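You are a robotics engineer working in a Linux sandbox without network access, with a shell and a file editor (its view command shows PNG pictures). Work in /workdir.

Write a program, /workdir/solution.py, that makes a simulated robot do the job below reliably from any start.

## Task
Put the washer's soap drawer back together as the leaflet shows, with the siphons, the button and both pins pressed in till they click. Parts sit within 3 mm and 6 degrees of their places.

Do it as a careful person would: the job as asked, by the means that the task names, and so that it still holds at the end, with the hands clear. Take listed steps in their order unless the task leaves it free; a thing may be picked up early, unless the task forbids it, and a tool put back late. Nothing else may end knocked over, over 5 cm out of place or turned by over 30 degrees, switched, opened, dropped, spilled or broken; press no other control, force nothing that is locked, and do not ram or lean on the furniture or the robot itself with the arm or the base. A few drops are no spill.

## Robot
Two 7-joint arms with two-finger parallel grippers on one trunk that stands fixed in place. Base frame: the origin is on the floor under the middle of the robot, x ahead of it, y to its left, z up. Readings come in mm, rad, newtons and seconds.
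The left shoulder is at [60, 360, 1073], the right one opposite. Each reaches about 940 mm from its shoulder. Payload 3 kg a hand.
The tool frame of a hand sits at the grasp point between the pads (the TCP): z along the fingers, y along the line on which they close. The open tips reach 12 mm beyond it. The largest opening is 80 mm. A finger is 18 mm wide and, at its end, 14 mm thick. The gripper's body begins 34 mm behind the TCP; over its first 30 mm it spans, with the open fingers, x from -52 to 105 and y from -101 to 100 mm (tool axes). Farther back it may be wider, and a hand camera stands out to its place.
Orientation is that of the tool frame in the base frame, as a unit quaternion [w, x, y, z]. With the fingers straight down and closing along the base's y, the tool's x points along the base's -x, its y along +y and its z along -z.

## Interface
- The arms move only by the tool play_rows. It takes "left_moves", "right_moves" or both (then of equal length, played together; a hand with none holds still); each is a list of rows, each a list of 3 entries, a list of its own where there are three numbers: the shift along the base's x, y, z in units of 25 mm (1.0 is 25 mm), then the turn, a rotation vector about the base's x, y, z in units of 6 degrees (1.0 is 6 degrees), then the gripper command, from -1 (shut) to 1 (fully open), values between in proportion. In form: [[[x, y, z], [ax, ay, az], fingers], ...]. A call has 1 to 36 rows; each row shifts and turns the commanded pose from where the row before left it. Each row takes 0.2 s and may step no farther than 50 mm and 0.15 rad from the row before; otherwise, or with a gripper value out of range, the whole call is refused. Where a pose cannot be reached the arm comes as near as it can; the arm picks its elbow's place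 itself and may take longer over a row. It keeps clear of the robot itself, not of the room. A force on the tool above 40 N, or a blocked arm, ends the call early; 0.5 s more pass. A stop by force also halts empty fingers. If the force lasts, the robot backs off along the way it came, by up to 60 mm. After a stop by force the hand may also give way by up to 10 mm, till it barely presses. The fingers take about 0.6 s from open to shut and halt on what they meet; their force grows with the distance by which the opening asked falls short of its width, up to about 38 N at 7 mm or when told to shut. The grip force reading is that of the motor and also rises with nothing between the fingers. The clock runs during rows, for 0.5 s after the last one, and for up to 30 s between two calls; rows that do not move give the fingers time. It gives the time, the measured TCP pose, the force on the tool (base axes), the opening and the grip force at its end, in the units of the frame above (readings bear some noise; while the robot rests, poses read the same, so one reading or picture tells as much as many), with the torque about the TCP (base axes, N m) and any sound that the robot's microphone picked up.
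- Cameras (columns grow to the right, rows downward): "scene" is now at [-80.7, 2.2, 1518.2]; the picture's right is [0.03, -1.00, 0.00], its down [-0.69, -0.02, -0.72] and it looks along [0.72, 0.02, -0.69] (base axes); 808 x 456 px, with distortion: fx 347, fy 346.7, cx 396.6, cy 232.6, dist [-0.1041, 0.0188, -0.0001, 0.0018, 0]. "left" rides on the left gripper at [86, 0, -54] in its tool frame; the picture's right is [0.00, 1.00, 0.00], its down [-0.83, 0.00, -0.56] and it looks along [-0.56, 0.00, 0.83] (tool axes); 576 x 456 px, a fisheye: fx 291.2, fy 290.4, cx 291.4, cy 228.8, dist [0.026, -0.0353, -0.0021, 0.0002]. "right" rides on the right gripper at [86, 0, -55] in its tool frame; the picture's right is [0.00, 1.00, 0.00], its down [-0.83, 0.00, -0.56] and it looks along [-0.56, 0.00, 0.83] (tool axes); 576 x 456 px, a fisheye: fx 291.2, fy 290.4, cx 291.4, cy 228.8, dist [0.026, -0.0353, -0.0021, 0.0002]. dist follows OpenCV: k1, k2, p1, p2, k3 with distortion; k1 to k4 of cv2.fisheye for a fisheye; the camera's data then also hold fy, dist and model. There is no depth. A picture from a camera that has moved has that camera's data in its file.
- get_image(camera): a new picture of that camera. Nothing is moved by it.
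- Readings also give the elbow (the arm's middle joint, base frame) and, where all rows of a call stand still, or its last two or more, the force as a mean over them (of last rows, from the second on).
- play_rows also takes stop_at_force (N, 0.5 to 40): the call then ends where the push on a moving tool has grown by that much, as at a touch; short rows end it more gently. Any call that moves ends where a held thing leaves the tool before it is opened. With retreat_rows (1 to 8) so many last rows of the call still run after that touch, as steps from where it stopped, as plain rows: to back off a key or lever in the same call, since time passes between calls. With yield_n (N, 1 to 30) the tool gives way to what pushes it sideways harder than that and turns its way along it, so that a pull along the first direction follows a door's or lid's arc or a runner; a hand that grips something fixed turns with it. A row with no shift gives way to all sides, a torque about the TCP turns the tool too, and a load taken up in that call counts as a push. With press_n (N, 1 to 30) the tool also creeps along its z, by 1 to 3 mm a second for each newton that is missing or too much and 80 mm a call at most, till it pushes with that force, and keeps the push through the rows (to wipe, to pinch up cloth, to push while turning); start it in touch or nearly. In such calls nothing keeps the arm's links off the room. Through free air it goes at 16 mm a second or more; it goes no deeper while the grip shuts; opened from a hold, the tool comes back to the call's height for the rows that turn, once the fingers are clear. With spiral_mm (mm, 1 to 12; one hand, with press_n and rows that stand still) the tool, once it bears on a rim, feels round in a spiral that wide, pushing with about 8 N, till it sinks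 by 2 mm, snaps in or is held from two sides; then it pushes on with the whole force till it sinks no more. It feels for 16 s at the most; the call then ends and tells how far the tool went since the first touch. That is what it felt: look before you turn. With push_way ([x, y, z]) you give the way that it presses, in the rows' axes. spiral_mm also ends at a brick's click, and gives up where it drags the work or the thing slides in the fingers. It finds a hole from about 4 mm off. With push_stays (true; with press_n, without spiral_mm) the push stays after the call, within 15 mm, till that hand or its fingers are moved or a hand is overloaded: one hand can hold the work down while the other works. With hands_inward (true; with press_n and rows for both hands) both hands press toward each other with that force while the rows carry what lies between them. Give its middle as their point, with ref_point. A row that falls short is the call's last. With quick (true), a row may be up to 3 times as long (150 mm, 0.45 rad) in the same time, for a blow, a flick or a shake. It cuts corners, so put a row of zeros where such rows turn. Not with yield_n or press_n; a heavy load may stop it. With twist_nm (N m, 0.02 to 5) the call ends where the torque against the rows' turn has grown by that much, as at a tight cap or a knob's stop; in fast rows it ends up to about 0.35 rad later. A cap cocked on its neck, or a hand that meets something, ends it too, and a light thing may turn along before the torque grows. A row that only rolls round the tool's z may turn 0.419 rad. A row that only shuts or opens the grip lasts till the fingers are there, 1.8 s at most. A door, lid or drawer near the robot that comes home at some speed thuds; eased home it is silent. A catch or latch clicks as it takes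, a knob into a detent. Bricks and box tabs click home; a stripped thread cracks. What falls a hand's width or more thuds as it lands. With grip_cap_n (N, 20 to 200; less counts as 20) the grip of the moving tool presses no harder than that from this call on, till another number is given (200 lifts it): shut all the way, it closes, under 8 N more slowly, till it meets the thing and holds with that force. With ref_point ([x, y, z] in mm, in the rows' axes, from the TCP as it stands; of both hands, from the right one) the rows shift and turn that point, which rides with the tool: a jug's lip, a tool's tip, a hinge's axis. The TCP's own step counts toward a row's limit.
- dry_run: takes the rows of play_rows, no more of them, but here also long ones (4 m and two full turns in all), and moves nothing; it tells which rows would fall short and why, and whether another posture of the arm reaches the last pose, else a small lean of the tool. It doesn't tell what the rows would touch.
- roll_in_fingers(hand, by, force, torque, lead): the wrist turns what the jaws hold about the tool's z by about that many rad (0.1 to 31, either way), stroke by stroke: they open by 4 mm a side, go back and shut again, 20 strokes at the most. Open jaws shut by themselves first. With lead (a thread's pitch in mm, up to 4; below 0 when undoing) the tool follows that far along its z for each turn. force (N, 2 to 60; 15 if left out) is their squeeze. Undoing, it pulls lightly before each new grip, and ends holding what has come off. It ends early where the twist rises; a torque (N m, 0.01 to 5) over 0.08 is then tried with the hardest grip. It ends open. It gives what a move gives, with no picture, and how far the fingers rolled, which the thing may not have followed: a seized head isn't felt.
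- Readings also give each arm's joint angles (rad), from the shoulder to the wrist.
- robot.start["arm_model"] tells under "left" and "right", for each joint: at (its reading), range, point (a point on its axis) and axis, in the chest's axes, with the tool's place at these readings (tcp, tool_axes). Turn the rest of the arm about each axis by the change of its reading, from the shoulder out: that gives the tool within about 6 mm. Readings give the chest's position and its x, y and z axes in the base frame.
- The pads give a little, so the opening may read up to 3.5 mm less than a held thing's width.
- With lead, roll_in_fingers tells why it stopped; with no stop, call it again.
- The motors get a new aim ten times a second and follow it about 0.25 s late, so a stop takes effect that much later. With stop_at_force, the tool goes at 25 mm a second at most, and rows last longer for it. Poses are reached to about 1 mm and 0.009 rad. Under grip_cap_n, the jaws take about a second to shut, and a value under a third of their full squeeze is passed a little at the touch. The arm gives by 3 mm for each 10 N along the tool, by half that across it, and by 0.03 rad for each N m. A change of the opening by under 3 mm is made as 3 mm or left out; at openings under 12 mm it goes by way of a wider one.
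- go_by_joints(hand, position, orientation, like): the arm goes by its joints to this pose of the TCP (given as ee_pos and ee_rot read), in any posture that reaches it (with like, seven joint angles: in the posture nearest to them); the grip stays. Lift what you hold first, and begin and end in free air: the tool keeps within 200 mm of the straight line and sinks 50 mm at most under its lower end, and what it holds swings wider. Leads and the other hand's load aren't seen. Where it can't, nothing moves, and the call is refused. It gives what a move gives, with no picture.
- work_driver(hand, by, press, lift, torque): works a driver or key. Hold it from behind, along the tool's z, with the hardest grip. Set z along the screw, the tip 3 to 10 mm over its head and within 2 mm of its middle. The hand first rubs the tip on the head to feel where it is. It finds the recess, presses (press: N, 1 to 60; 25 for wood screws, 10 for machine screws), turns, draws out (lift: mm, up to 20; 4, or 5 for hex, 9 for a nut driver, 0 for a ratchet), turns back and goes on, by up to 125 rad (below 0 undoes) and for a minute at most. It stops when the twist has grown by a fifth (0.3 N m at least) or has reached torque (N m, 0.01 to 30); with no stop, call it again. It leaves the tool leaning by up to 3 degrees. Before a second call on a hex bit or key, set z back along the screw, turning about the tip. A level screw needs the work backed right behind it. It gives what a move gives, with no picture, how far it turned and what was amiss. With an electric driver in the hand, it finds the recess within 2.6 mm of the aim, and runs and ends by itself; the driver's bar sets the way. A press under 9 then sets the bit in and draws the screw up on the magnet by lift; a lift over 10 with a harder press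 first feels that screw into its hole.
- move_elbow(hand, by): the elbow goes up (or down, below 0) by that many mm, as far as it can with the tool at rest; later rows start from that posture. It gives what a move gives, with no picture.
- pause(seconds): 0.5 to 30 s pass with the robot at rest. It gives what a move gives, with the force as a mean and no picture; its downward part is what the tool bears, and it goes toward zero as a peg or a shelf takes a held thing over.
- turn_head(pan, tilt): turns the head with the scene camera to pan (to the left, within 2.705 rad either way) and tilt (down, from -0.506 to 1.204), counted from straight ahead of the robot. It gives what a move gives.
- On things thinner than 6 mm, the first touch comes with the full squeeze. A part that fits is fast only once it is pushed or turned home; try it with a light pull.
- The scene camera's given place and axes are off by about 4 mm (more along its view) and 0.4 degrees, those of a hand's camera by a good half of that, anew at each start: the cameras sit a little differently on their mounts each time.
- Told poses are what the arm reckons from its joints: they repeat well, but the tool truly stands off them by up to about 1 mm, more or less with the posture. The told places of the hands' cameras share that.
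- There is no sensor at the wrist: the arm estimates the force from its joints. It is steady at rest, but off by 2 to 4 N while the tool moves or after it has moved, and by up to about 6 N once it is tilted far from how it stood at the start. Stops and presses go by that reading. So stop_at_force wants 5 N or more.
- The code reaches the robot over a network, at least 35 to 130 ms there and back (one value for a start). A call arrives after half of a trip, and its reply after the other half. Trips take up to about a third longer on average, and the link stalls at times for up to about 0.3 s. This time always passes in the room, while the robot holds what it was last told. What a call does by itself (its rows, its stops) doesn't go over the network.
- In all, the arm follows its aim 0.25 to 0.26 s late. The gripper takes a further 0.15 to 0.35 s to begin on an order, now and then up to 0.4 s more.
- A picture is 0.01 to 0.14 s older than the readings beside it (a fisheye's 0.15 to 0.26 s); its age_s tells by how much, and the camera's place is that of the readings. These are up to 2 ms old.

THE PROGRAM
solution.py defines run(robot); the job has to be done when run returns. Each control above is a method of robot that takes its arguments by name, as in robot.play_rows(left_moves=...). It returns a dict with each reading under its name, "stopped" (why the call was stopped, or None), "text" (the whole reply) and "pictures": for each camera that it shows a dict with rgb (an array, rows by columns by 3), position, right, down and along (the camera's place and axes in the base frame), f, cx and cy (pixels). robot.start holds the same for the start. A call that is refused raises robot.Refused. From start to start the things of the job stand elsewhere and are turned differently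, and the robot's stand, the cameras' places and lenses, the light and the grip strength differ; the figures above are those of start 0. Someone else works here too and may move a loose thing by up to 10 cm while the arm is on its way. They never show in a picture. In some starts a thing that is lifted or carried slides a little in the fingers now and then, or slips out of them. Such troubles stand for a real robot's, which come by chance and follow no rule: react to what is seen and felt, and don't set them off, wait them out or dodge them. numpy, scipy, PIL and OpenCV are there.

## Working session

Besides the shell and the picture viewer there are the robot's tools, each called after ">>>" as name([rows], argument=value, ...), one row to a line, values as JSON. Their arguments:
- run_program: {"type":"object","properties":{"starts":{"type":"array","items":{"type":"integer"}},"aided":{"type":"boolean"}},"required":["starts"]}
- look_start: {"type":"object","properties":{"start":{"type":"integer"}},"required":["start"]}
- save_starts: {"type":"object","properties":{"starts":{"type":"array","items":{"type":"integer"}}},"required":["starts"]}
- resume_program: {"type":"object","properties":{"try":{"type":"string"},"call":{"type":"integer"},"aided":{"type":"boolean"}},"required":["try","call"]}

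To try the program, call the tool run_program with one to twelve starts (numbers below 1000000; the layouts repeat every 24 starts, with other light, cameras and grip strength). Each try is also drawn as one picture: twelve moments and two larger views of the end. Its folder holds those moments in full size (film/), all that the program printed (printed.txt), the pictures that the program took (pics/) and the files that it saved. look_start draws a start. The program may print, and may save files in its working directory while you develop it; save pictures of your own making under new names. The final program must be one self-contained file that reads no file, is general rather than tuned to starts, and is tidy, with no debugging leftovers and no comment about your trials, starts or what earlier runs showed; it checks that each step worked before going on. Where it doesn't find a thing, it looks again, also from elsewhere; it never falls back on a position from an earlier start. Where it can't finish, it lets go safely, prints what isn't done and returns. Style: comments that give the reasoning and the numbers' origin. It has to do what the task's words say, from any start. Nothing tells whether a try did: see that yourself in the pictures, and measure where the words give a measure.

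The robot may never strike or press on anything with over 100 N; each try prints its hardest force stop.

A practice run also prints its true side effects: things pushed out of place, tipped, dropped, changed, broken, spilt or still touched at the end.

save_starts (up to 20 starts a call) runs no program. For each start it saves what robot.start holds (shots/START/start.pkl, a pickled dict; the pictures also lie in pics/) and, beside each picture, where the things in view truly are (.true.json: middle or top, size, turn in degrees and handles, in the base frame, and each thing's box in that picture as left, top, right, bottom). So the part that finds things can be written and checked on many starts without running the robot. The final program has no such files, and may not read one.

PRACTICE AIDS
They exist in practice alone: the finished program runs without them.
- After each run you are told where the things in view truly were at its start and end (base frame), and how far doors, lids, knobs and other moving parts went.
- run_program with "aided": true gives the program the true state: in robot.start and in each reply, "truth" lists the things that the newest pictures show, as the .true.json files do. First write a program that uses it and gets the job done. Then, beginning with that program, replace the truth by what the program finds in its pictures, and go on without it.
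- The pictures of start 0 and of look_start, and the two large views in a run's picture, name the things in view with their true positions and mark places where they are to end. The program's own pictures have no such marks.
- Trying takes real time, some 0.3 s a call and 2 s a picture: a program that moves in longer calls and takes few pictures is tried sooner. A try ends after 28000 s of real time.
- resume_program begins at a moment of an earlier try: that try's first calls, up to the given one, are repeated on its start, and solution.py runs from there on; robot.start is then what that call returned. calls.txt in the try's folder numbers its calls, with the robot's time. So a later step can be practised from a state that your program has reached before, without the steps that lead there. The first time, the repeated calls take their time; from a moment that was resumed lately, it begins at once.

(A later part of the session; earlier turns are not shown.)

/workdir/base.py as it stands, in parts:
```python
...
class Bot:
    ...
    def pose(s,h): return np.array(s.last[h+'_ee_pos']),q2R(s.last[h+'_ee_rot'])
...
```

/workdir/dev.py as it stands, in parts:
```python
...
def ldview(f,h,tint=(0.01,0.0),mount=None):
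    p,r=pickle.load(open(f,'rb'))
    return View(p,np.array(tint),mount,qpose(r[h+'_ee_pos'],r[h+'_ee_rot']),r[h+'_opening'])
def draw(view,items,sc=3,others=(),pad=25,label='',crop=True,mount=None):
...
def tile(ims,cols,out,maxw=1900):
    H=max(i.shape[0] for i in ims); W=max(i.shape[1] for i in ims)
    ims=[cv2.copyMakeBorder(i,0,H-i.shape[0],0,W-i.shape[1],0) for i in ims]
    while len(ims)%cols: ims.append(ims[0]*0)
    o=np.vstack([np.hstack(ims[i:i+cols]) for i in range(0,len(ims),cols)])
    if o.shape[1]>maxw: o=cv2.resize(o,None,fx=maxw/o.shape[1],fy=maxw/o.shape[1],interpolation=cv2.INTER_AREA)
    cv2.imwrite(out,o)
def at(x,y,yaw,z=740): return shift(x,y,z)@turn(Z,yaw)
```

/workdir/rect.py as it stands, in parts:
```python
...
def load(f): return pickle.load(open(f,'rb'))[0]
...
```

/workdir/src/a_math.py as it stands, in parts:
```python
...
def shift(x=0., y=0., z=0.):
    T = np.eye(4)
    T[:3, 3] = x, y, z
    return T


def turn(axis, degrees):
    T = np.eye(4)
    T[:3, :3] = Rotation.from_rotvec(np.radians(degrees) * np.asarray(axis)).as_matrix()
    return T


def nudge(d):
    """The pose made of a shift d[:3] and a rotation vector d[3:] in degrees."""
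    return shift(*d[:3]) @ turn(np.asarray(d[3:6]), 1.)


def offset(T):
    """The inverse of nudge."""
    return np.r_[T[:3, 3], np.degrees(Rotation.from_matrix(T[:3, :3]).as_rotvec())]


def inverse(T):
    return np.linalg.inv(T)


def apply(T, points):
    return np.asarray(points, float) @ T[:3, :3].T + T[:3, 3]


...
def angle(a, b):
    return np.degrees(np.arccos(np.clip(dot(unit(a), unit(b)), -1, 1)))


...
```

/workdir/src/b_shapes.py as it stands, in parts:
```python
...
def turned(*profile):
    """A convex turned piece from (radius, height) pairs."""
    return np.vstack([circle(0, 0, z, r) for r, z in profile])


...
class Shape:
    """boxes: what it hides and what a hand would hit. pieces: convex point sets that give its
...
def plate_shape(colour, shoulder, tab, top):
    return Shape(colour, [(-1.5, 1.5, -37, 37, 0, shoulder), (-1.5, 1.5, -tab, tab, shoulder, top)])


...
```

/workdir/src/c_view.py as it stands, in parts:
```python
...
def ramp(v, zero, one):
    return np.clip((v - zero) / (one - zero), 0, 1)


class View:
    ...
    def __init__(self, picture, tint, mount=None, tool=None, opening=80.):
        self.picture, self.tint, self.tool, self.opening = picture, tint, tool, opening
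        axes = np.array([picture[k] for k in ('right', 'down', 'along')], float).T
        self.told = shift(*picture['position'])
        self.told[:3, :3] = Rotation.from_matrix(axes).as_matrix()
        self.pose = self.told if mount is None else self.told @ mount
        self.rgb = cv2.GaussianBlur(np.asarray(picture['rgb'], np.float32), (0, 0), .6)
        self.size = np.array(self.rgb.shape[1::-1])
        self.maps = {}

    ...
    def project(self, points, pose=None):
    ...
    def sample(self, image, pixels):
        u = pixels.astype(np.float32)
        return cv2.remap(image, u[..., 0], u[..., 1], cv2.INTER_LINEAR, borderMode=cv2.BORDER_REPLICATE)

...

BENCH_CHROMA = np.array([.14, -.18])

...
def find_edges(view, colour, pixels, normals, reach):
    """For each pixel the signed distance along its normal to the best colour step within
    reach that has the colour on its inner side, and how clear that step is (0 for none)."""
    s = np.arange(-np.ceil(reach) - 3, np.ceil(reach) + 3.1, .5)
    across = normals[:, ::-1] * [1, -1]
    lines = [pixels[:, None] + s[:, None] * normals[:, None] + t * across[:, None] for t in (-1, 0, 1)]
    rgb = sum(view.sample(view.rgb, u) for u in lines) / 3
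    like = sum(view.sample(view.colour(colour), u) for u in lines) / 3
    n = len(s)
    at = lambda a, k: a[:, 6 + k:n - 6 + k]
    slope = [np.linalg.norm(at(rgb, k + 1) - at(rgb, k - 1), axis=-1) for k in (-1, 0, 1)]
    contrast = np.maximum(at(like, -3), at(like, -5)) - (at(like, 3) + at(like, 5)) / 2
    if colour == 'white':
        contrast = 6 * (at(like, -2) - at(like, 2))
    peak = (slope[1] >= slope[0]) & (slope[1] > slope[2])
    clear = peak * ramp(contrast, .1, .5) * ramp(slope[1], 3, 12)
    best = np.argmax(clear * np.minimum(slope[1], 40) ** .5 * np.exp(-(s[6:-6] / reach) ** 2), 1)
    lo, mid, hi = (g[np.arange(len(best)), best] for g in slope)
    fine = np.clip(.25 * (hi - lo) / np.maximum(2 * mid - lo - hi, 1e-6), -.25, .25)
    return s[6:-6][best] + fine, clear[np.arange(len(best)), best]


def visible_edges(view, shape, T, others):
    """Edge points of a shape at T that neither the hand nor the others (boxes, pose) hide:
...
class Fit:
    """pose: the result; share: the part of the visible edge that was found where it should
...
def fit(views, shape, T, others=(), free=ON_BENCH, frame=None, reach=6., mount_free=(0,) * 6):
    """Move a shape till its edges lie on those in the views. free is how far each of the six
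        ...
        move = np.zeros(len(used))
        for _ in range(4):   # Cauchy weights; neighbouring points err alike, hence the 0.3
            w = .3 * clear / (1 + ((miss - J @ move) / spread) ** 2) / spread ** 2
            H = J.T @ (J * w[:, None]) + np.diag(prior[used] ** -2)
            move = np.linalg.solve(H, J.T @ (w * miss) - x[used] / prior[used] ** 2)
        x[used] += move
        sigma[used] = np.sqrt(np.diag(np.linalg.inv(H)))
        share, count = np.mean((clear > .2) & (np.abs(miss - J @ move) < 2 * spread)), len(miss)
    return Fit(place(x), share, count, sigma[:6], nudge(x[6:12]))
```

View /workdir/tmp/a.png

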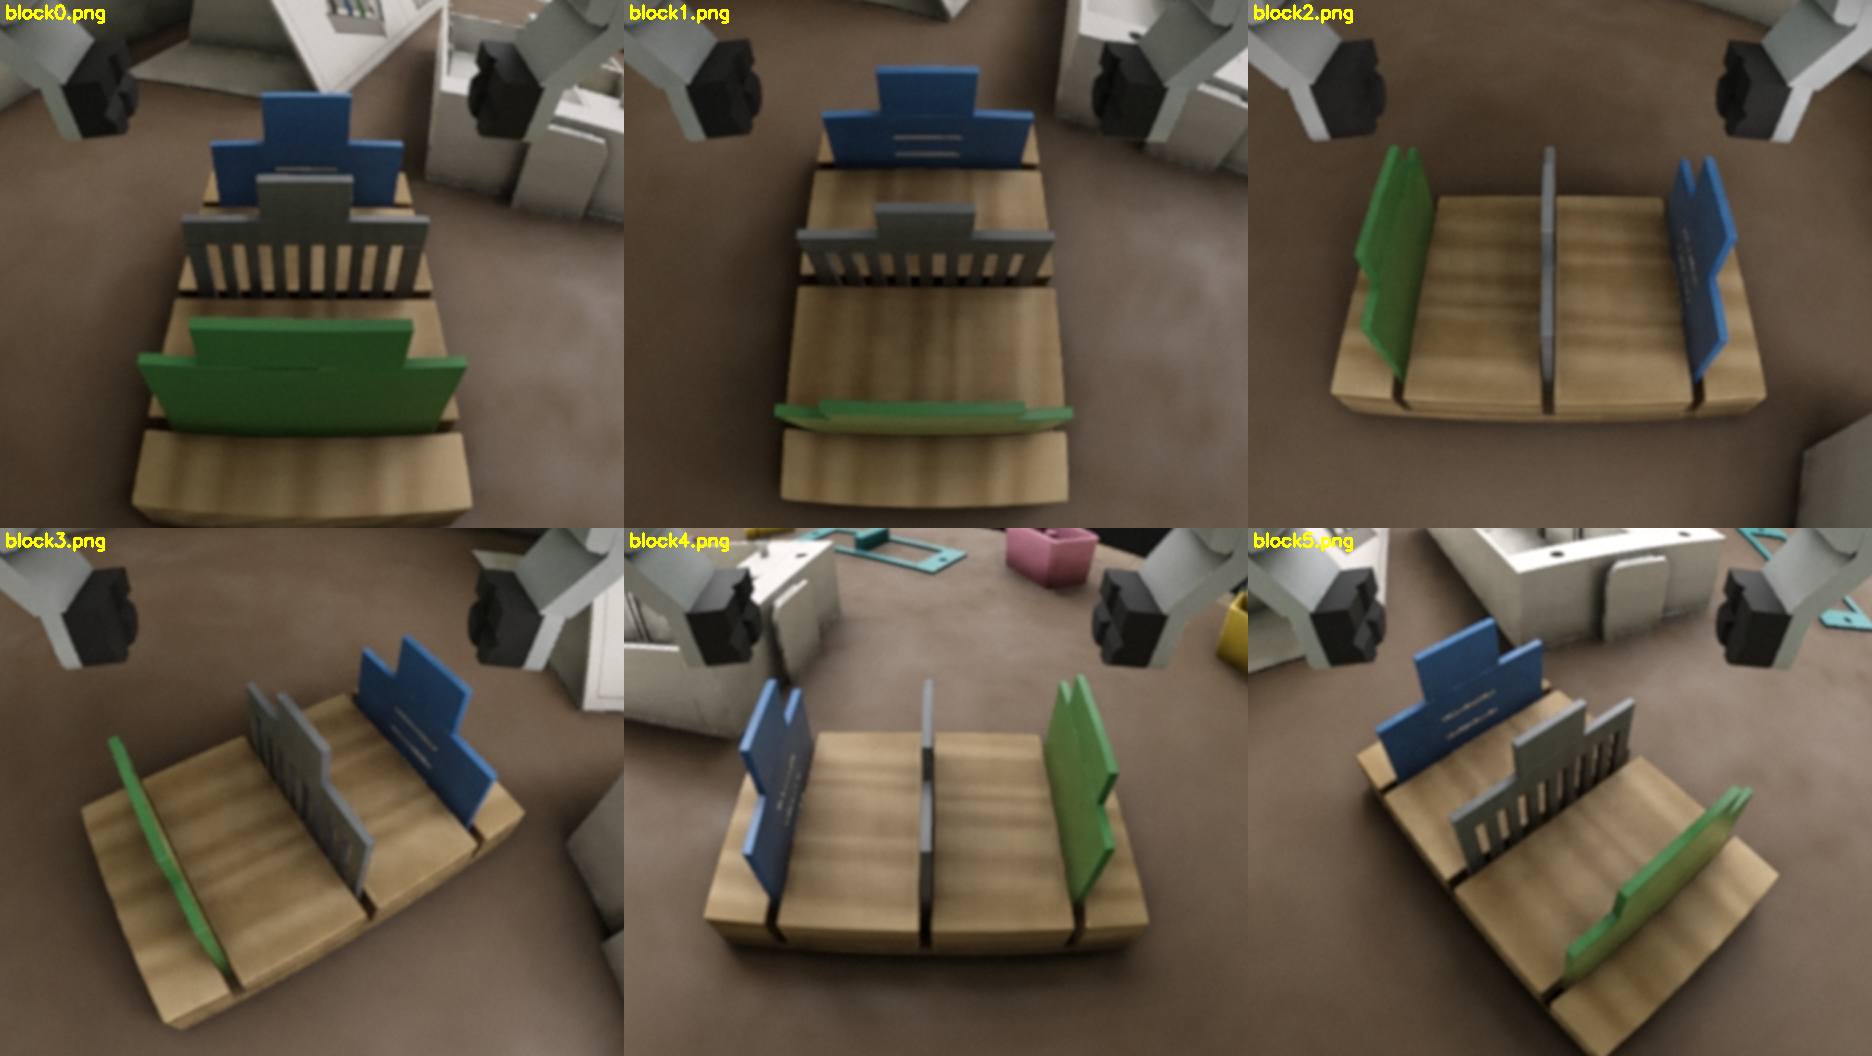

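View /workdir/tmp/b.png

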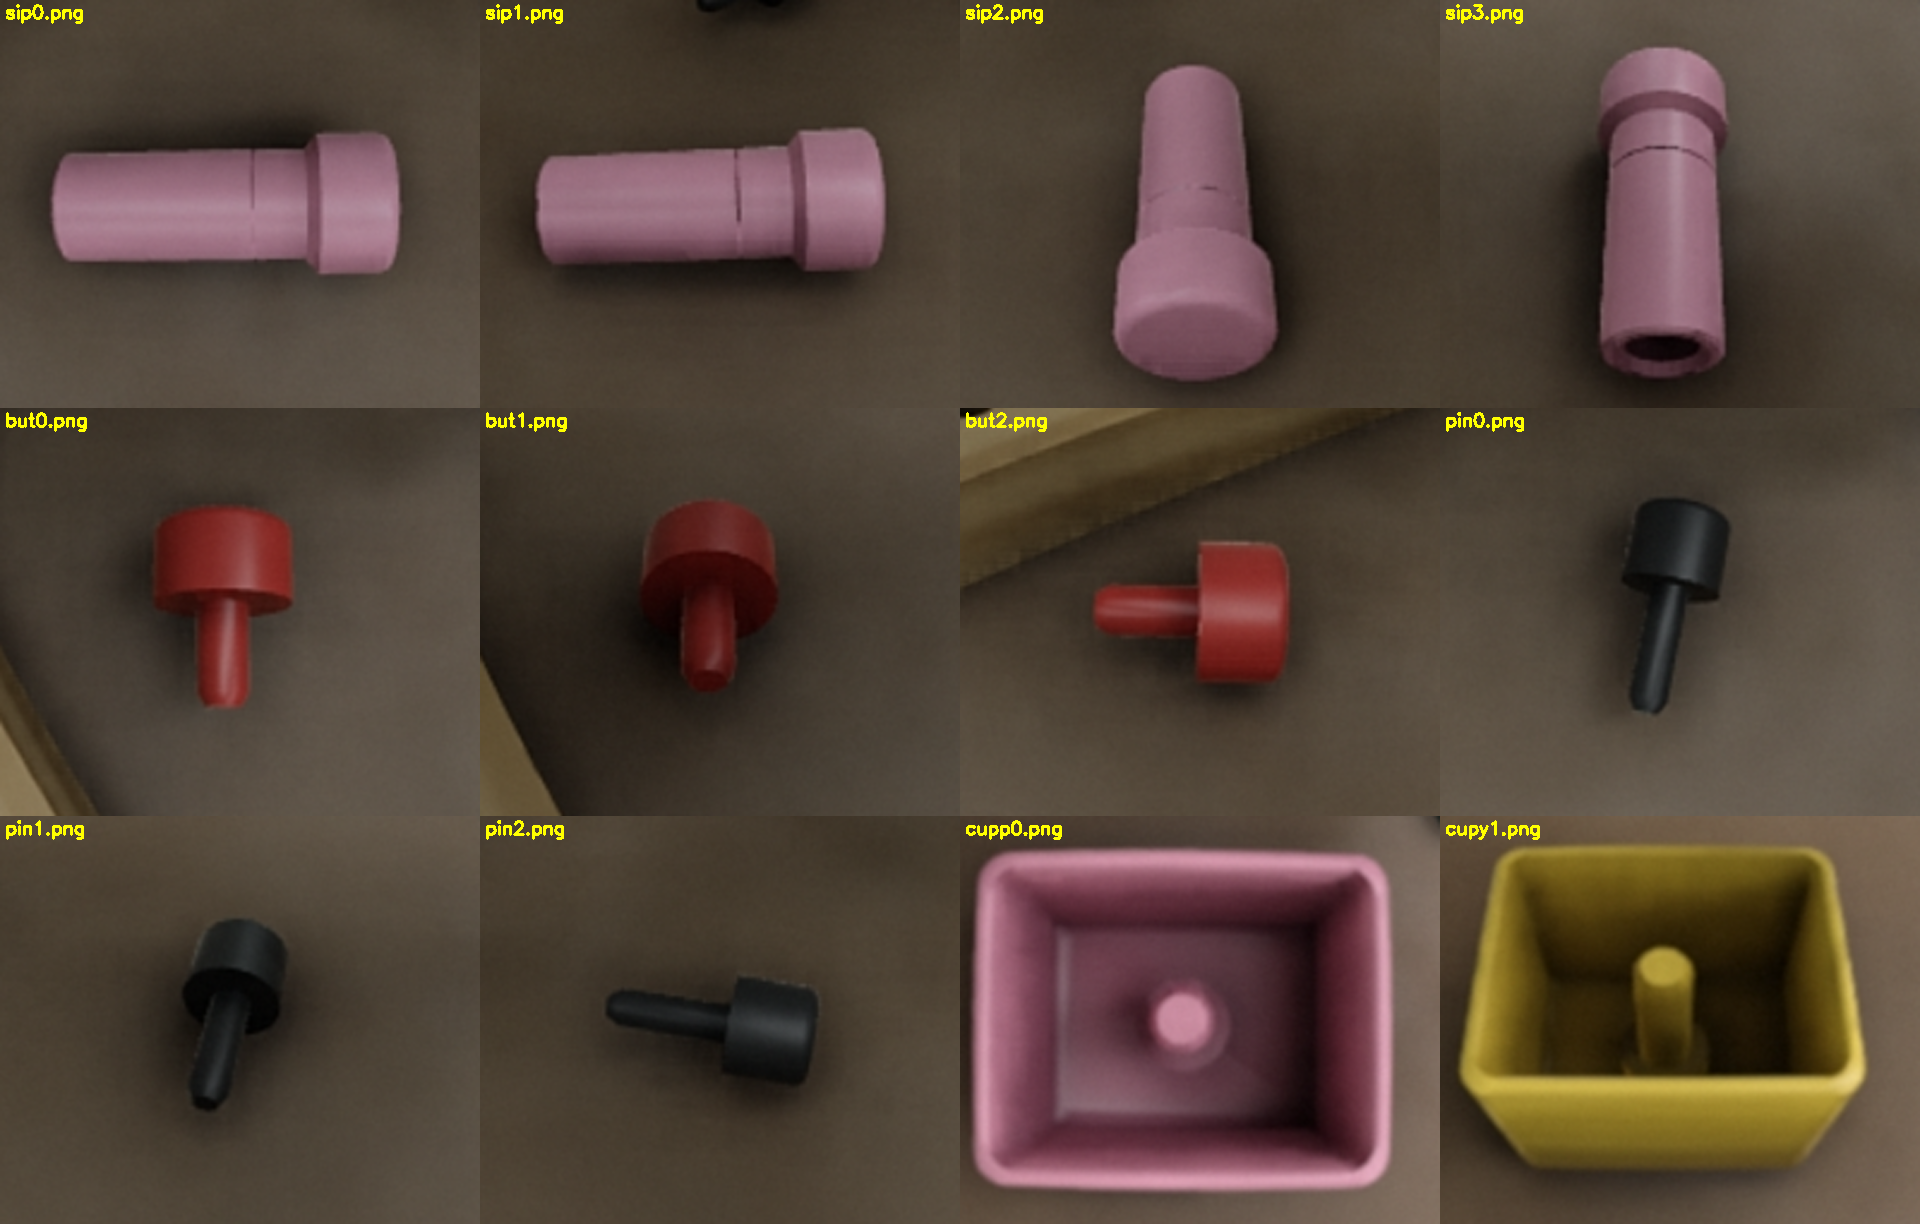

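```bash
cd /workdir && cat >> dev.py <<'EOF'
def pfit(views,make,p0,T,others=(),free=ON_BENCH,reach=3,frame=None):
    """fit shape parameters by coordinate search on the robust edge miss"""
    p=np.array(p0,float)
    def cost(p,T):
        sh=make(*p); c=0;n=0
        for v in views:
            pts,px,nm,s=visible_edges(v,sh,T,others)
            if len(px)<3: continue
            m,cl=find_edges(v,sh.colour,px,nm,2.5); m=m-.15
            c+=np.sum(np.where(cl>.1,np.log1p((m/.4)**2),3.)); n+=len(m)
        return c/max(n,1)
    for step in (1.,.5,.5,.25,.25,.1):
        T=fit(views,make(*p),T,others,free=free,reach=reach,frame=frame).pose; reach=1.5
        best=cost(p,T)
        for k in range(len(p)):
            for sg in (1,-1):
                while True:
                    q=p.copy(); q[k]+=sg*step; c=cost(q,T)
                    if c<best-1e-3: best,p=c,q
                    else: break
    f=fit(views,make(*p),T,others,free=free,reach=1.5,frame=frame)
    return p,f,best
EOF
cat > t2.py <<'EOF'
from dev import *
D='runs/007_start15/'
M,B=pickle.load(open('tmp/m15l.pkl','rb'))
V=[ldview(D+f'block{i}.pkl','left',mount=M) for i in range(6)]
K=at(766,354,-59)
others={n:(SHAPES[n].boxes,K@shift(x,0,6)) for n,x in (('divider',-50),('strainer',0),('gate',50))}
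others['b']=(SHAPES['draining block'].boxes,K)
items=[]
f=fit(V,SHAPES['draining block'],K,[o for k,o in others.items() if k!='b']); print('block',offset(inverse(K)@f.pose),f.share)
for n,p0 in (('divider',(53,23,65)),('strainer',(50,13,64)),('gate',(48,15,66))):
    col=SHAPES[n].colour
    mk=lambda sh,tab,top,w,t: Shape(col,[(-t,t,-w,w,0,sh),(-t,t,-tab,tab,sh,top)])
    o=[o for k,o in others.items() if k!=n]
    p,f,c=pfit(V,mk,p0+(37,1.5),others[n][1],o,free=(5,5,0,2,2,3))
    print(n,p,offset(inverse(K)@f.pose),f.share,c); items.append((mk(*p),f.pose,o))
ims=[]
for v in (V[0],V[3],V[5]):
    for s,T,o in items: ims.append(draw(v,[(s,T)],3,o))
tile(ims,3,'tmp/a.png')
EOF
python t2.py
```

```text
block [ 1.11  0.25  0.    0.    0.   -0.14] 0.5026737967914439
divider [51.35 21.9  65.75 36.5   1.4 ] [-49.27   0.75   6.     0.22   0.11  -0.19] 0.8031088082901554 1.2093649269292743
strainer [51.15 12.9  65.75 36.5   1.4 ] [ 0.65  0.11  6.   -0.08  0.32 -0.04] 0.5648286140089419 1.7427541398618582
gate [47.45 15.75 67.5  36.25  1.5 ] [50.98  0.01  6.   -0.02 -0.01 -0.26] 0.9271653543307087 0.7797699586464857
```

View /workdir/tmp/a.png

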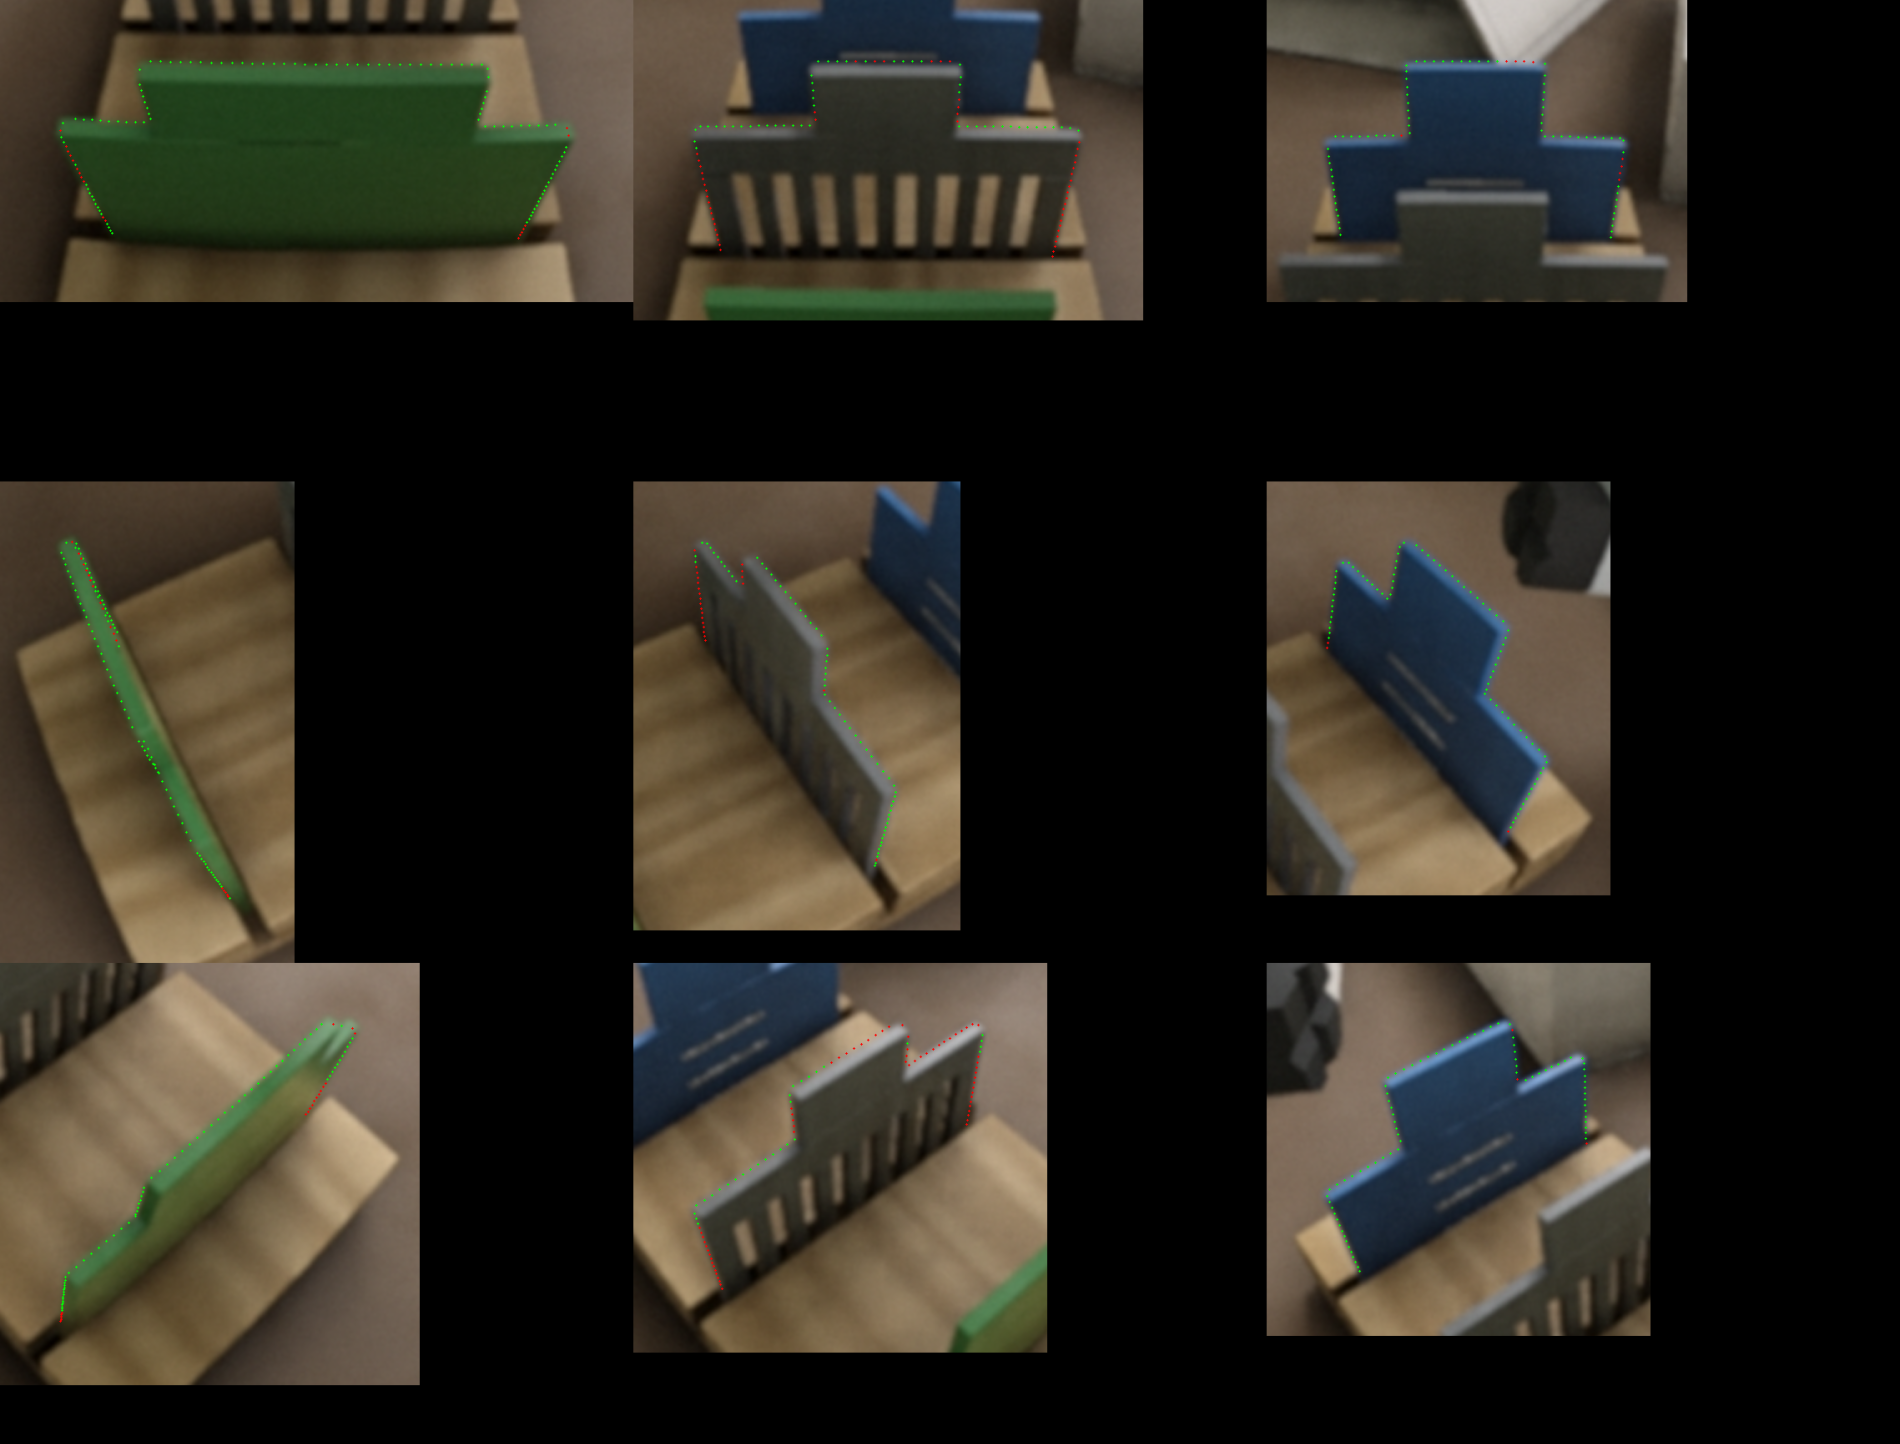

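```bash
cd /workdir && python - <<'EOF'
import re
s=open('src/c_view.py').read()
s=s.replace("""    rgb = sum(view.sample(view.rgb, u) for u in lines) / 3
""","""    rgb = sum(view.sample(view.rgb, u) for u in lines) / 3
    lin = sum(view.sample(view.linear, u) for u in lines) / 3
""")
s=s.replace("""    slope = [np.linalg.norm(at(rgb, k + 1) - at(rgb, k - 1), axis=-1) for k in (-1, 0, 1)]
""","""    slope = [np.linalg.norm(at(lin, k + 1) - at(lin, k - 1), axis=-1) for k in (-1, 0, 1)]
    step = np.linalg.norm(at(rgb, 1) - at(rgb, -1), axis=-1)
""")
s=s.replace("ramp(slope[1], 3, 12)","ramp(step, 3, 12)").replace("np.minimum(slope[1], 40)","np.minimum(step, 40)")
s=s.replace("""        self.size = np.array""","""        self.linear = cv2.GaussianBlur((np.asarray(picture['rgb'], np.float32) / 255) ** GAMMA, (0, 0), .6)
        self.size = np.array""")
s=s.replace("BENCH_CHROMA = np","GAMMA = float(os.environ.get('G',2.2))\nBENCH_CHROMA = np")
s=s.replace("np.maximum(2 * mid - lo - hi, 1e-6)","np.maximum(2 * mid - lo - hi, 1e-9)")
s=s.replace("return Fit(place(x), share, count, sigma[:6], nudge(x[6:12]))","f=Fit(place(x), share, count, sigma[:6], nudge(x[6:12])); f.grow=x[12]; f.med=np.median(np.abs(miss - J @ move)[clear>.2]); return f")
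open('src/c_view.py','w').write(s)
EOF
cat > t3.py <<'EOF'
from dev import *
D='runs/007_start15/'
V=[ldview(D+f'body{i}.pkl','left') for i in range(4)]+[ldview(D+f'tongue{i}.pkl','left') for i in range(3)]
T=at(728,112,106)@shift(-3.5)
f=fit(V[:7],BODY,T,mount_free=(2,2,2,.3,.3,.3)); print('mount',offset(f.mount),offset(inverse(T)@f.pose),f.share,f.grow,f.med)
M=f.mount
for v in V:
    v.pose=v.told@M; g=fit([v],BODY,f.pose,reach=2,free=(5,5,5,2,2,2)); print(offset(inverse(f.pose)@g.pose),g.share,g.grow,g.med)
V=[ldview(D+f'block{i}.pkl','left',mount=M) for i in range(6)]
K=at(766,354,-59)
for n,x,sh in (('divider',-50,plate_shape('green',50,22,65)),('gate',50,plate_shape('blue',46,16,66))):
    for v in V:
        g=fit([v],sh,K@shift(x,0,6),[(SHAPES['draining block'].boxes,K)],free=(5,5,5,0,0,3)); print(n,offset(inverse(K)@g.pose),g.share,g.grow,g.med)
EOF
G=1 python t3.py; G=2.2 python t3.py
```

```text
mount [-1.21  1.42 -0.16 -0.01  0.05 -0.34] [-1.08 -0.81  0.    0.    0.    0.24] 0.8686413393432066 0.27896131176684275 0.34752707260867954
[ 0.04 -0.51  0.2  -0.01 -0.07  0.01] 0.9414225941422594 0.08844059879949791 0.14116548214482083
[-0.12 -0.01  0.31 -0.25  0.06 -0.02] 0.9217877094972067 0.09732738669014905 0.18348198242760455
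[ 0.17 -0.2   0.04 -0.09  0.04  0.  ] 0.9229323308270677 0.22088696189987944 0.20195212849398758
[ 0.06  0.23 -0.43  0.05 -0.09  0.01] 0.972972972972973 0.20663252357418582 0.15303533325064275
[ 0.35 -0.08 -0.13  0.07 -0.07 -0.06] 0.8063660477453581 0.4151971923645339 0.18386186852051736
[ 0.76  0.72 -0.19  0.07 -0.26 -0.1 ] 0.7508532423208191 0.22748389642113245 0.16213333833343402
[ 0.37 -0.31  0.22 -0.07 -0.01 -0.03] 0.9501312335958005 0.4094119614235415 0.19940619409928834
divider [-48.97   0.58   6.38   0.     0.    -0.12] 0.959349593495935 0.10051536441409645 0.2664028909037989
divider [-48.64   0.39   7.6    0.     0.    -0.13] 0.8247422680412371 0.014310370990003698 0.2039314223348938
divider [-49.92   1.92   5.89   0.     0.    -0.33] 0.9390243902439024 0.004381041540638415 0.14314560665709852
divider [-48.93   1.3    7.07   0.     0.    -0.12] 0.9196428571428571 0.1484845111624879 0.17176413831461623
divider [-50.56  -1.8    4.86   0.     0.     0.06] 0.9493670886075949 -0.03693242796686439 0.1268958074379077
divider [-49.01  -0.29   6.51   0.     0.    -0.43] 0.8426966292134831 -0.10450464385183772 0.156619850527375
gate [52.19  0.15  6.72  0.    0.   -0.24] 0.891566265060241 -0.07691289627437908 0.16161358240273246
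gate [52.77  0.01  6.39  0.    0.   -0.11] 1.0 -0.11210293426391435 0.18091695209826208
gate [51.29  0.52  7.02  0.    0.   -0.61] 0.9176470588235294 -0.09698761616339922 0.13410390462359445
gate [52.83  1.47  5.8   0.    0.   -0.28] 0.9876543209876543 -0.04321002726623076 0.23837629553091844
gate [50.97 -0.33  6.89  0.    0.    0.17] 0.8620689655172413 -0.09168870622341538 0.10175740448304624
gate [52.19 -0.66  6.47  0.    0.    0.05] 0.9506172839506173 -0.04374499327624513 0.15986334371362318
mount [-1.19  1.49 -0.18  0.01  0.05 -0.32] [-1.14 -0.79  0.    0.    0.    0.22] 0.873389175257732 -0.029122742713627962 0.37566083686397594
[ 0.11 -0.48  0.08  0.07 -0.09  0.01] 0.9454926624737946 -0.2197630986411866 0.14460767355143778
[-0.07  0.09  0.22 -0.09  0.03 -0.  ] 0.9423791821561338 -0.21833843027106659 0.17405438307615567
[ 0.19 -0.17  0.   -0.07  0.04  0.02] 0.9223484848484849 -0.06817071033490885 0.21522620934874692
[ 0.14  0.23 -0.52  0.03 -0.1   0.02] 0.9689922480620154 -0.08221066126238283 0.1255669308609399
[ 0.14 -0.09 -0.15  0.05 -0.06 -0.05] 0.8328912466843501 0.19119777627977774 0.23494953303719732
[ 0.78  0.78 -0.32  0.09 -0.34 -0.14] 0.7542662116040956 -0.02527660068791737 0.15881889898063184
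[ 0.17 -0.31  0.17 -0.12 -0.01  0.05] 0.9552631578947368 0.16961114948655923 0.22207572725571922
divider [-49.1    0.53   6.57   0.     0.    -0.13] 0.9206349206349206 0.1267638255644994 0.29344106319476165
divider [-48.5    0.29   7.13   0.     0.    -0.19] 0.8421052631578947 -0.04977361873817918 0.21548402490214036
divider [-50.16   2.13   5.26   0.     0.    -0.58] 0.9146341463414634 -0.012613703964493269 0.17419964430808194
divider [-48.79  -0.31   8.17   0.     0.     0.22] 0.8359375 0.1303049887620649 0.3649127986293858
divider [-50.67  -1.88   4.52   0.     0.     0.39] 0.9367088607594937 0.0022925693526993198 0.1499129797189488
divider [-48.89  -0.33   6.35   0.     0.    -0.57] 0.8539325842696629 -0.04559834227709511 0.12476044459623842
gate [51.36  0.11  6.88  0.    0.   -0.05] 0.9397590361445783 0.04502770996419168 0.1040486016927599
gate [51.96  0.02  6.98  0.    0.   -0.34] 0.9770114942528736 -0.034639711808957155 0.1344718832920864
gate [51.45  0.77  6.34  0.    0.   -0.22] 0.9397590361445783 -0.06339277001606244 0.08049786118492988
gate [51.95  0.84  6.54  0.    0.   -0.32] 0.9647058823529412 -0.002673149223519005 0.16592056156013735
gate [50.87  0.06  6.75  0.    0.   -0.03] 0.8023255813953488 -0.07190899533306239 0.10375144194899513
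gate [51.87 -0.29  6.57  0.    0.   -0.25] 0.9390243902439024 -0.046621640311481354 0.1243307662550619
```

```bash
cd /workdir && cat >> dev.py <<'EOF'
def rect(view,T,ur,vr,sc=8,grid=5,gain=1,label=''):
    """ortho view of the plane z=0 of T"""
    u=np.arange(ur[0]*sc,ur[1]*sc)/sc; v=np.arange(vr[1]*sc,vr[0]*sc,-1)/sc
    P=np.zeros((len(v),len(u),3)); P[...,0]=u[None]; P[...,1]=v[:,None]
    m=view.project(apply(T,P)).astype(np.float32)
    im=cv2.remap(view.picture['rgb'][:,:,::-1].copy(),m[...,0],m[...,1],cv2.INTER_CUBIC)
    if gain=='auto': lo,hi=np.percentile(im,[.5,99.5]); im=(im-lo)*255./(hi-lo); gain=1
    im=np.clip(im*float(gain),0,255).astype(np.uint8); ov=im.copy()
    if grid:
        for a in range(int(np.ceil(ur[0]/grid))*grid,int(ur[1]),grid):
            x=int(round((a-ur[0])*sc)); cv2.line(ov,(x,0),(x,len(v)),(0,200,255) if a%10 else (0,0,255),1)
            if a%10==0:
                for o in (im,ov): cv2.putText(o,str(a),(x+1,10),0,.4,(255,80,0),1)
        for a in range(int(np.ceil(vr[0]/grid))*grid,int(vr[1]),grid):
            y=int(round((vr[1]-a)*sc)); cv2.line(ov,(0,y),(len(u),y),(0,200,255) if a%10 else (0,0,255),1)
            if a%10==0:
                for o in (im,ov): cv2.putText(o,str(a),(1,y-1),0,.4,(255,80,0),1)
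    im=cv2.addWeighted(im,.75,ov,.25,0); cv2.putText(im,label,(30,30),0,.6,(0,200,0),2)
    return im
EOF
cat > t4.py <<'EOF'
from dev import *
M,B=pickle.load(open('tmp/m15l.pkl','rb'))
D='runs/007_start15/'
V=[ldview(D+f'body{i}.pkl','left',mount=M) for i in range(4)]
ims=[]
for i,v in enumerate(V):
    g=fit([v],BODY,B,reach=2,free=(5,5,5,1,1,1)); e=apply(inverse(g.pose),v.eye); print(i,e)
    y=-61 if e[1]>-20 else 6
    ims.append(rect(v,g.pose@shift(0,y,0)@turn(X,90),(-118,60),(-2,62),7,gain='auto',label=f'{i} y={y}'))
tile(ims,1,'tmp/a.png')
EOF
python t4.py
```

```text
0 [  1.87  43.32 204.42]
1 [ 73.92   0.42 195.72]
2 [   5.04 -107.95  173.28]
3 [-89.3   25.83 181.36]
```

View /workdir/tmp/a.png

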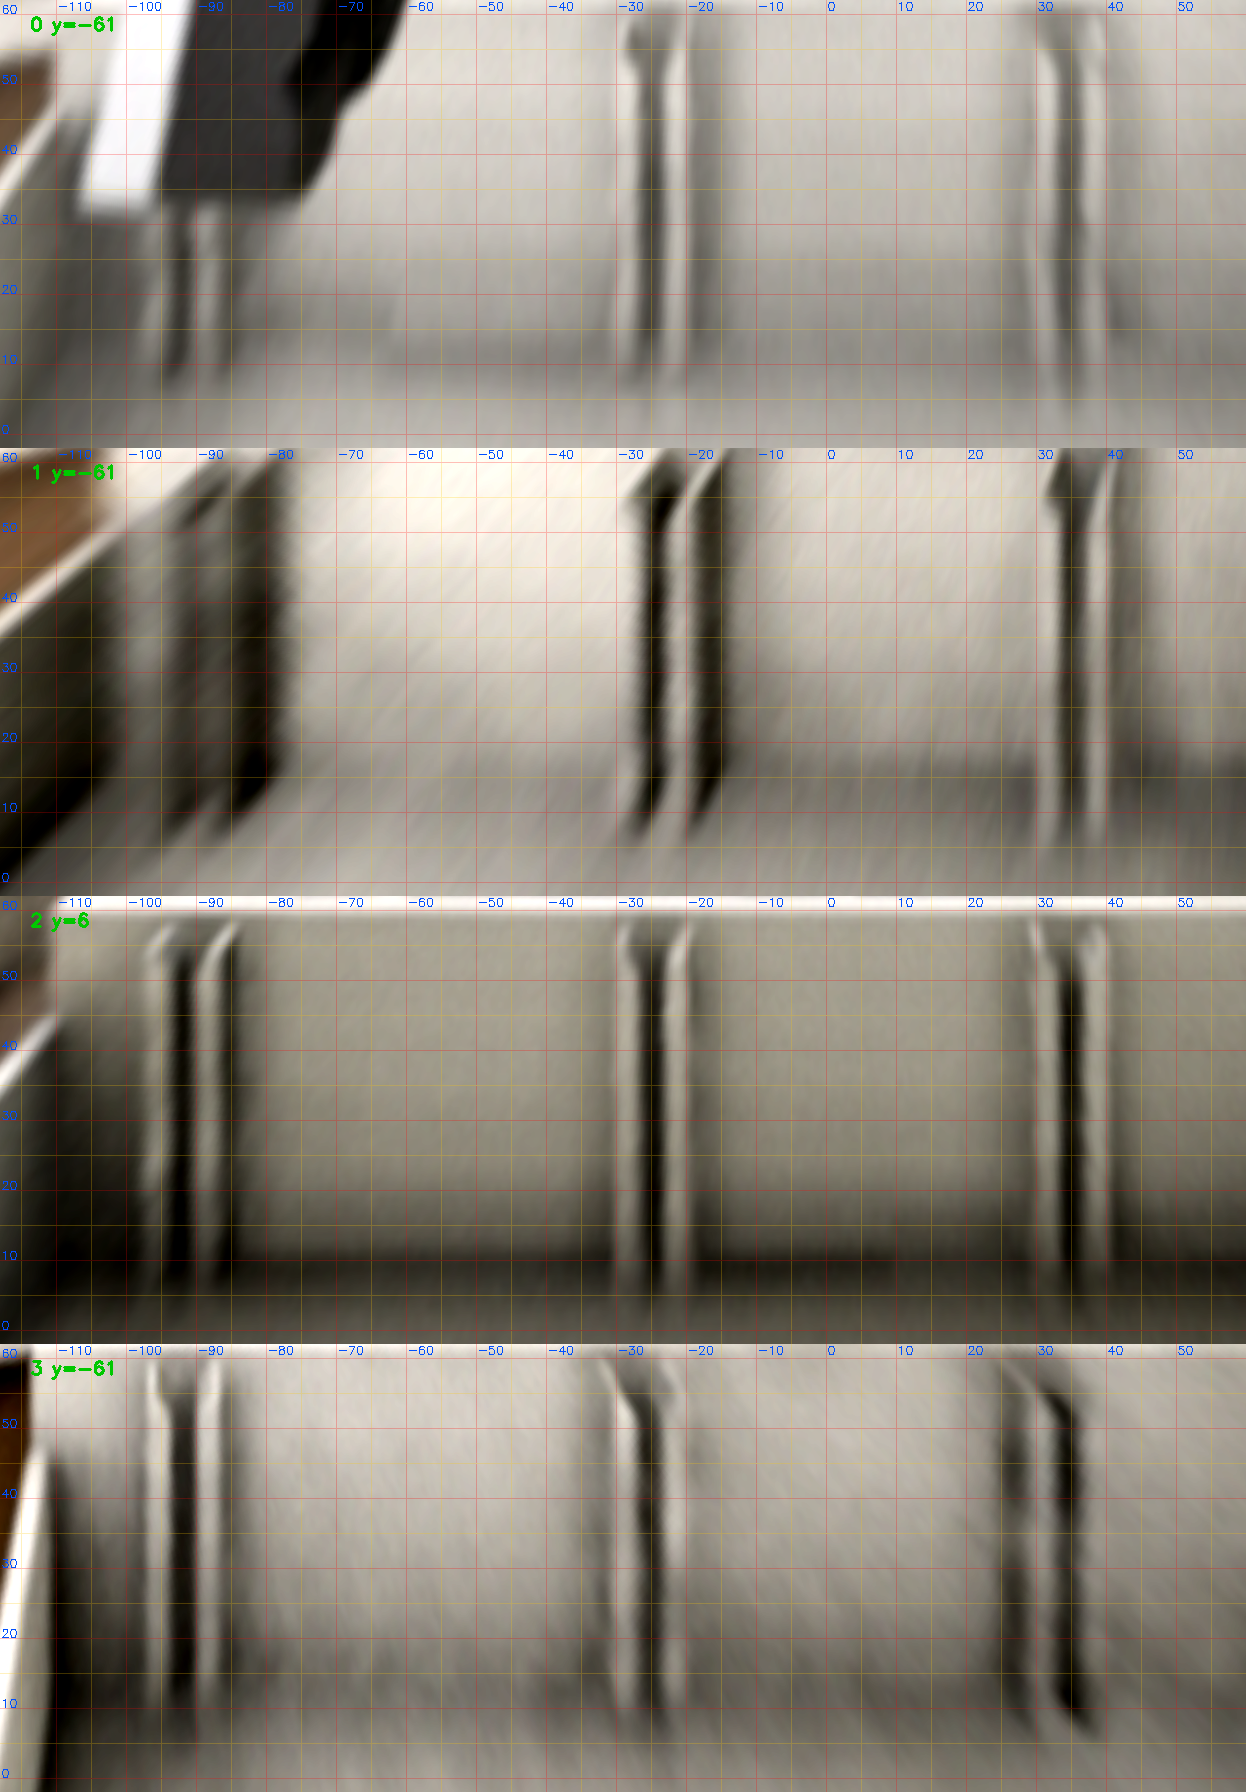

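```bash
cd /workdir && cat > t5.py <<'EOF'
from dev import *
M,B=pickle.load(open('tmp/m15l.pkl','rb'))
D='runs/007_start15/'
def lying(x,y,az,shape,tilt,zc):
    L=shape.points[:,2].max()
    return shift(x,y,740+zc)@turn(Z,az)@turn(Y,tilt)@shift(0,0,-L/2)
ims=[]
def tint_of(v):
    log=np.log(v.rgb+4); a,b=log[...,0]-log[...,1],log[...,2]-log[...,1]
    s=(slice(120,340),slice(150,430)); return np.array([np.median(a[s]),np.median(b[s])])-BENCH_CHROMA
for nm,name,k,c,tilt,zc,p0 in (('sip','softener siphon',4,(590,-88),87,10.7,(9.2,42,11.5,54,1)),('but','button',3,(648,-308),92,11,(4,16,11,29,3)),('pin','pin 1',3,(484,-172),92,8,(3,20,8,33,3))):
    V=[ldview(D+f'{nm}{i}.pkl','right') for i in range(k)]
    for v in V: v.tint=tint_of(v)
    sh=SHAPES[name]
    best=max((fit(V[:2],sh,lying(*c,az,sh,tilt,zc),frame=shift(*c,750),free=(5,5,0,0,0,20)) for az in range(0,360,30)),key=lambda f:f.share)
    f=fit(V,sh,best.pose,frame=shift(*c,750),free=(5,5,3,3,3,5),mount_free=(2,2,2,.3,.3,.3),reach=4); print(nm,V[0].tint,offset(f.mount),f.share,apply(f.pose,sh.middle),angle(f.pose[:3,2],Z))
    for v in V: v.pose=v.told@f.mount
    col=sh.colour
    def mk(shank,length,head,top,taper,tip,ch,ch2):
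        return Shape(col,[(-shank,shank,-shank,shank,0,length),(-head,head,-head,head,length,top)],[turned((shank-tip,0),(shank,taper),(shank,length+2)),turned((head-ch2,length),(head,length+ch2+.01),(head,top-ch),(head-ch,top))])
    for v in V:
        p,g,cc=pfit([v],mk,p0+(1.,1.,.5),f.pose,free=(2,2,0,0,0,3),frame=shift(*c,750))
        print(p,g.share,cc,g.grow); ims.append(draw(v,[(mk(*p),g.pose)],5,pad=10))
tile(ims,5,'tmp/a.png')
EOF
python t5.py
```

```text
sip [-0.01  0.02] [-0.9   0.2  -0.23  0.1   0.11  0.05] 0.9669902912621359 [590.19 -87.52 750.24] 86.3740090587937
[ 8.95 41.   11.5  54.    0.5   2.    1.5   1.6 ] 1.0 0.24167219925482403 0.1012140049327812
[ 8.95 40.9  11.5  54.    0.75  1.4   1.5   1.75] 0.9918032786885246 0.38820726958563917 0.05784290887905867
[ 8.95 41.9  11.5  54.    0.85  1.    1.    0.5 ] 1.0 0.2850474900910245 0.08701079489579681
[ 8.95 41.75 11.5  54.    1.    2.75  1.    0.  ] 0.9696969696969697 0.43254127016391203 0.07340500886868934
but [-0.02  0.03] [-0.8   0.39 -0.18  0.01  0.04  0.01] 0.9176470588235294 [ 648.16 -307.18  750.65] 90.53188972258505
[ 4.   16.   10.9  29.    2.2   2.    1.15  0.5 ] 0.9195402298850575 0.552898597363099 0.14109536213575274
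[ 4.  15.1 11.  29.1  2.   1.9  1.   1. ] 0.8734177215189873 0.7551097565646024 0.09274096555906736
[ 3.75 16.1  11.   29.    5.35  0.75  1.5   0.75] 0.9347826086956522 0.5351218803750816 0.08183634236443707
pin [-0.02  0.02] [-0.55  0.06  0.09  0.05 -0.04 -0.02] 0.6217391304347826 [ 483.49 -171.48  747.55] 92.74435654638027
[ 3.   20.    7.75 33.    2.    1.25  1.    0.25] 0.75 0.9310276659837097 0.09955135543487525
[ 3.  21.1  7.5 33.5  2.9  1.   1.   0.9] 0.5633802816901409 1.3697528303458002 0.06144843732329897
[ 3.   20.    8.   33.    3.25  1.    1.5   0.5 ] 0.7160493827160493 1.1544541082682278 0.09312832476693596
numpy/_core/fromnumeric.py:3860: RuntimeWarning: Mean of empty slice.
  return _methods._mean(a, axis=axis, dtype=dtype,
numpy/_core/_methods.py:144: RuntimeWarning: invalid value encountered in scalar divide
  ret = ret.dtype.type(ret / rcount)
```

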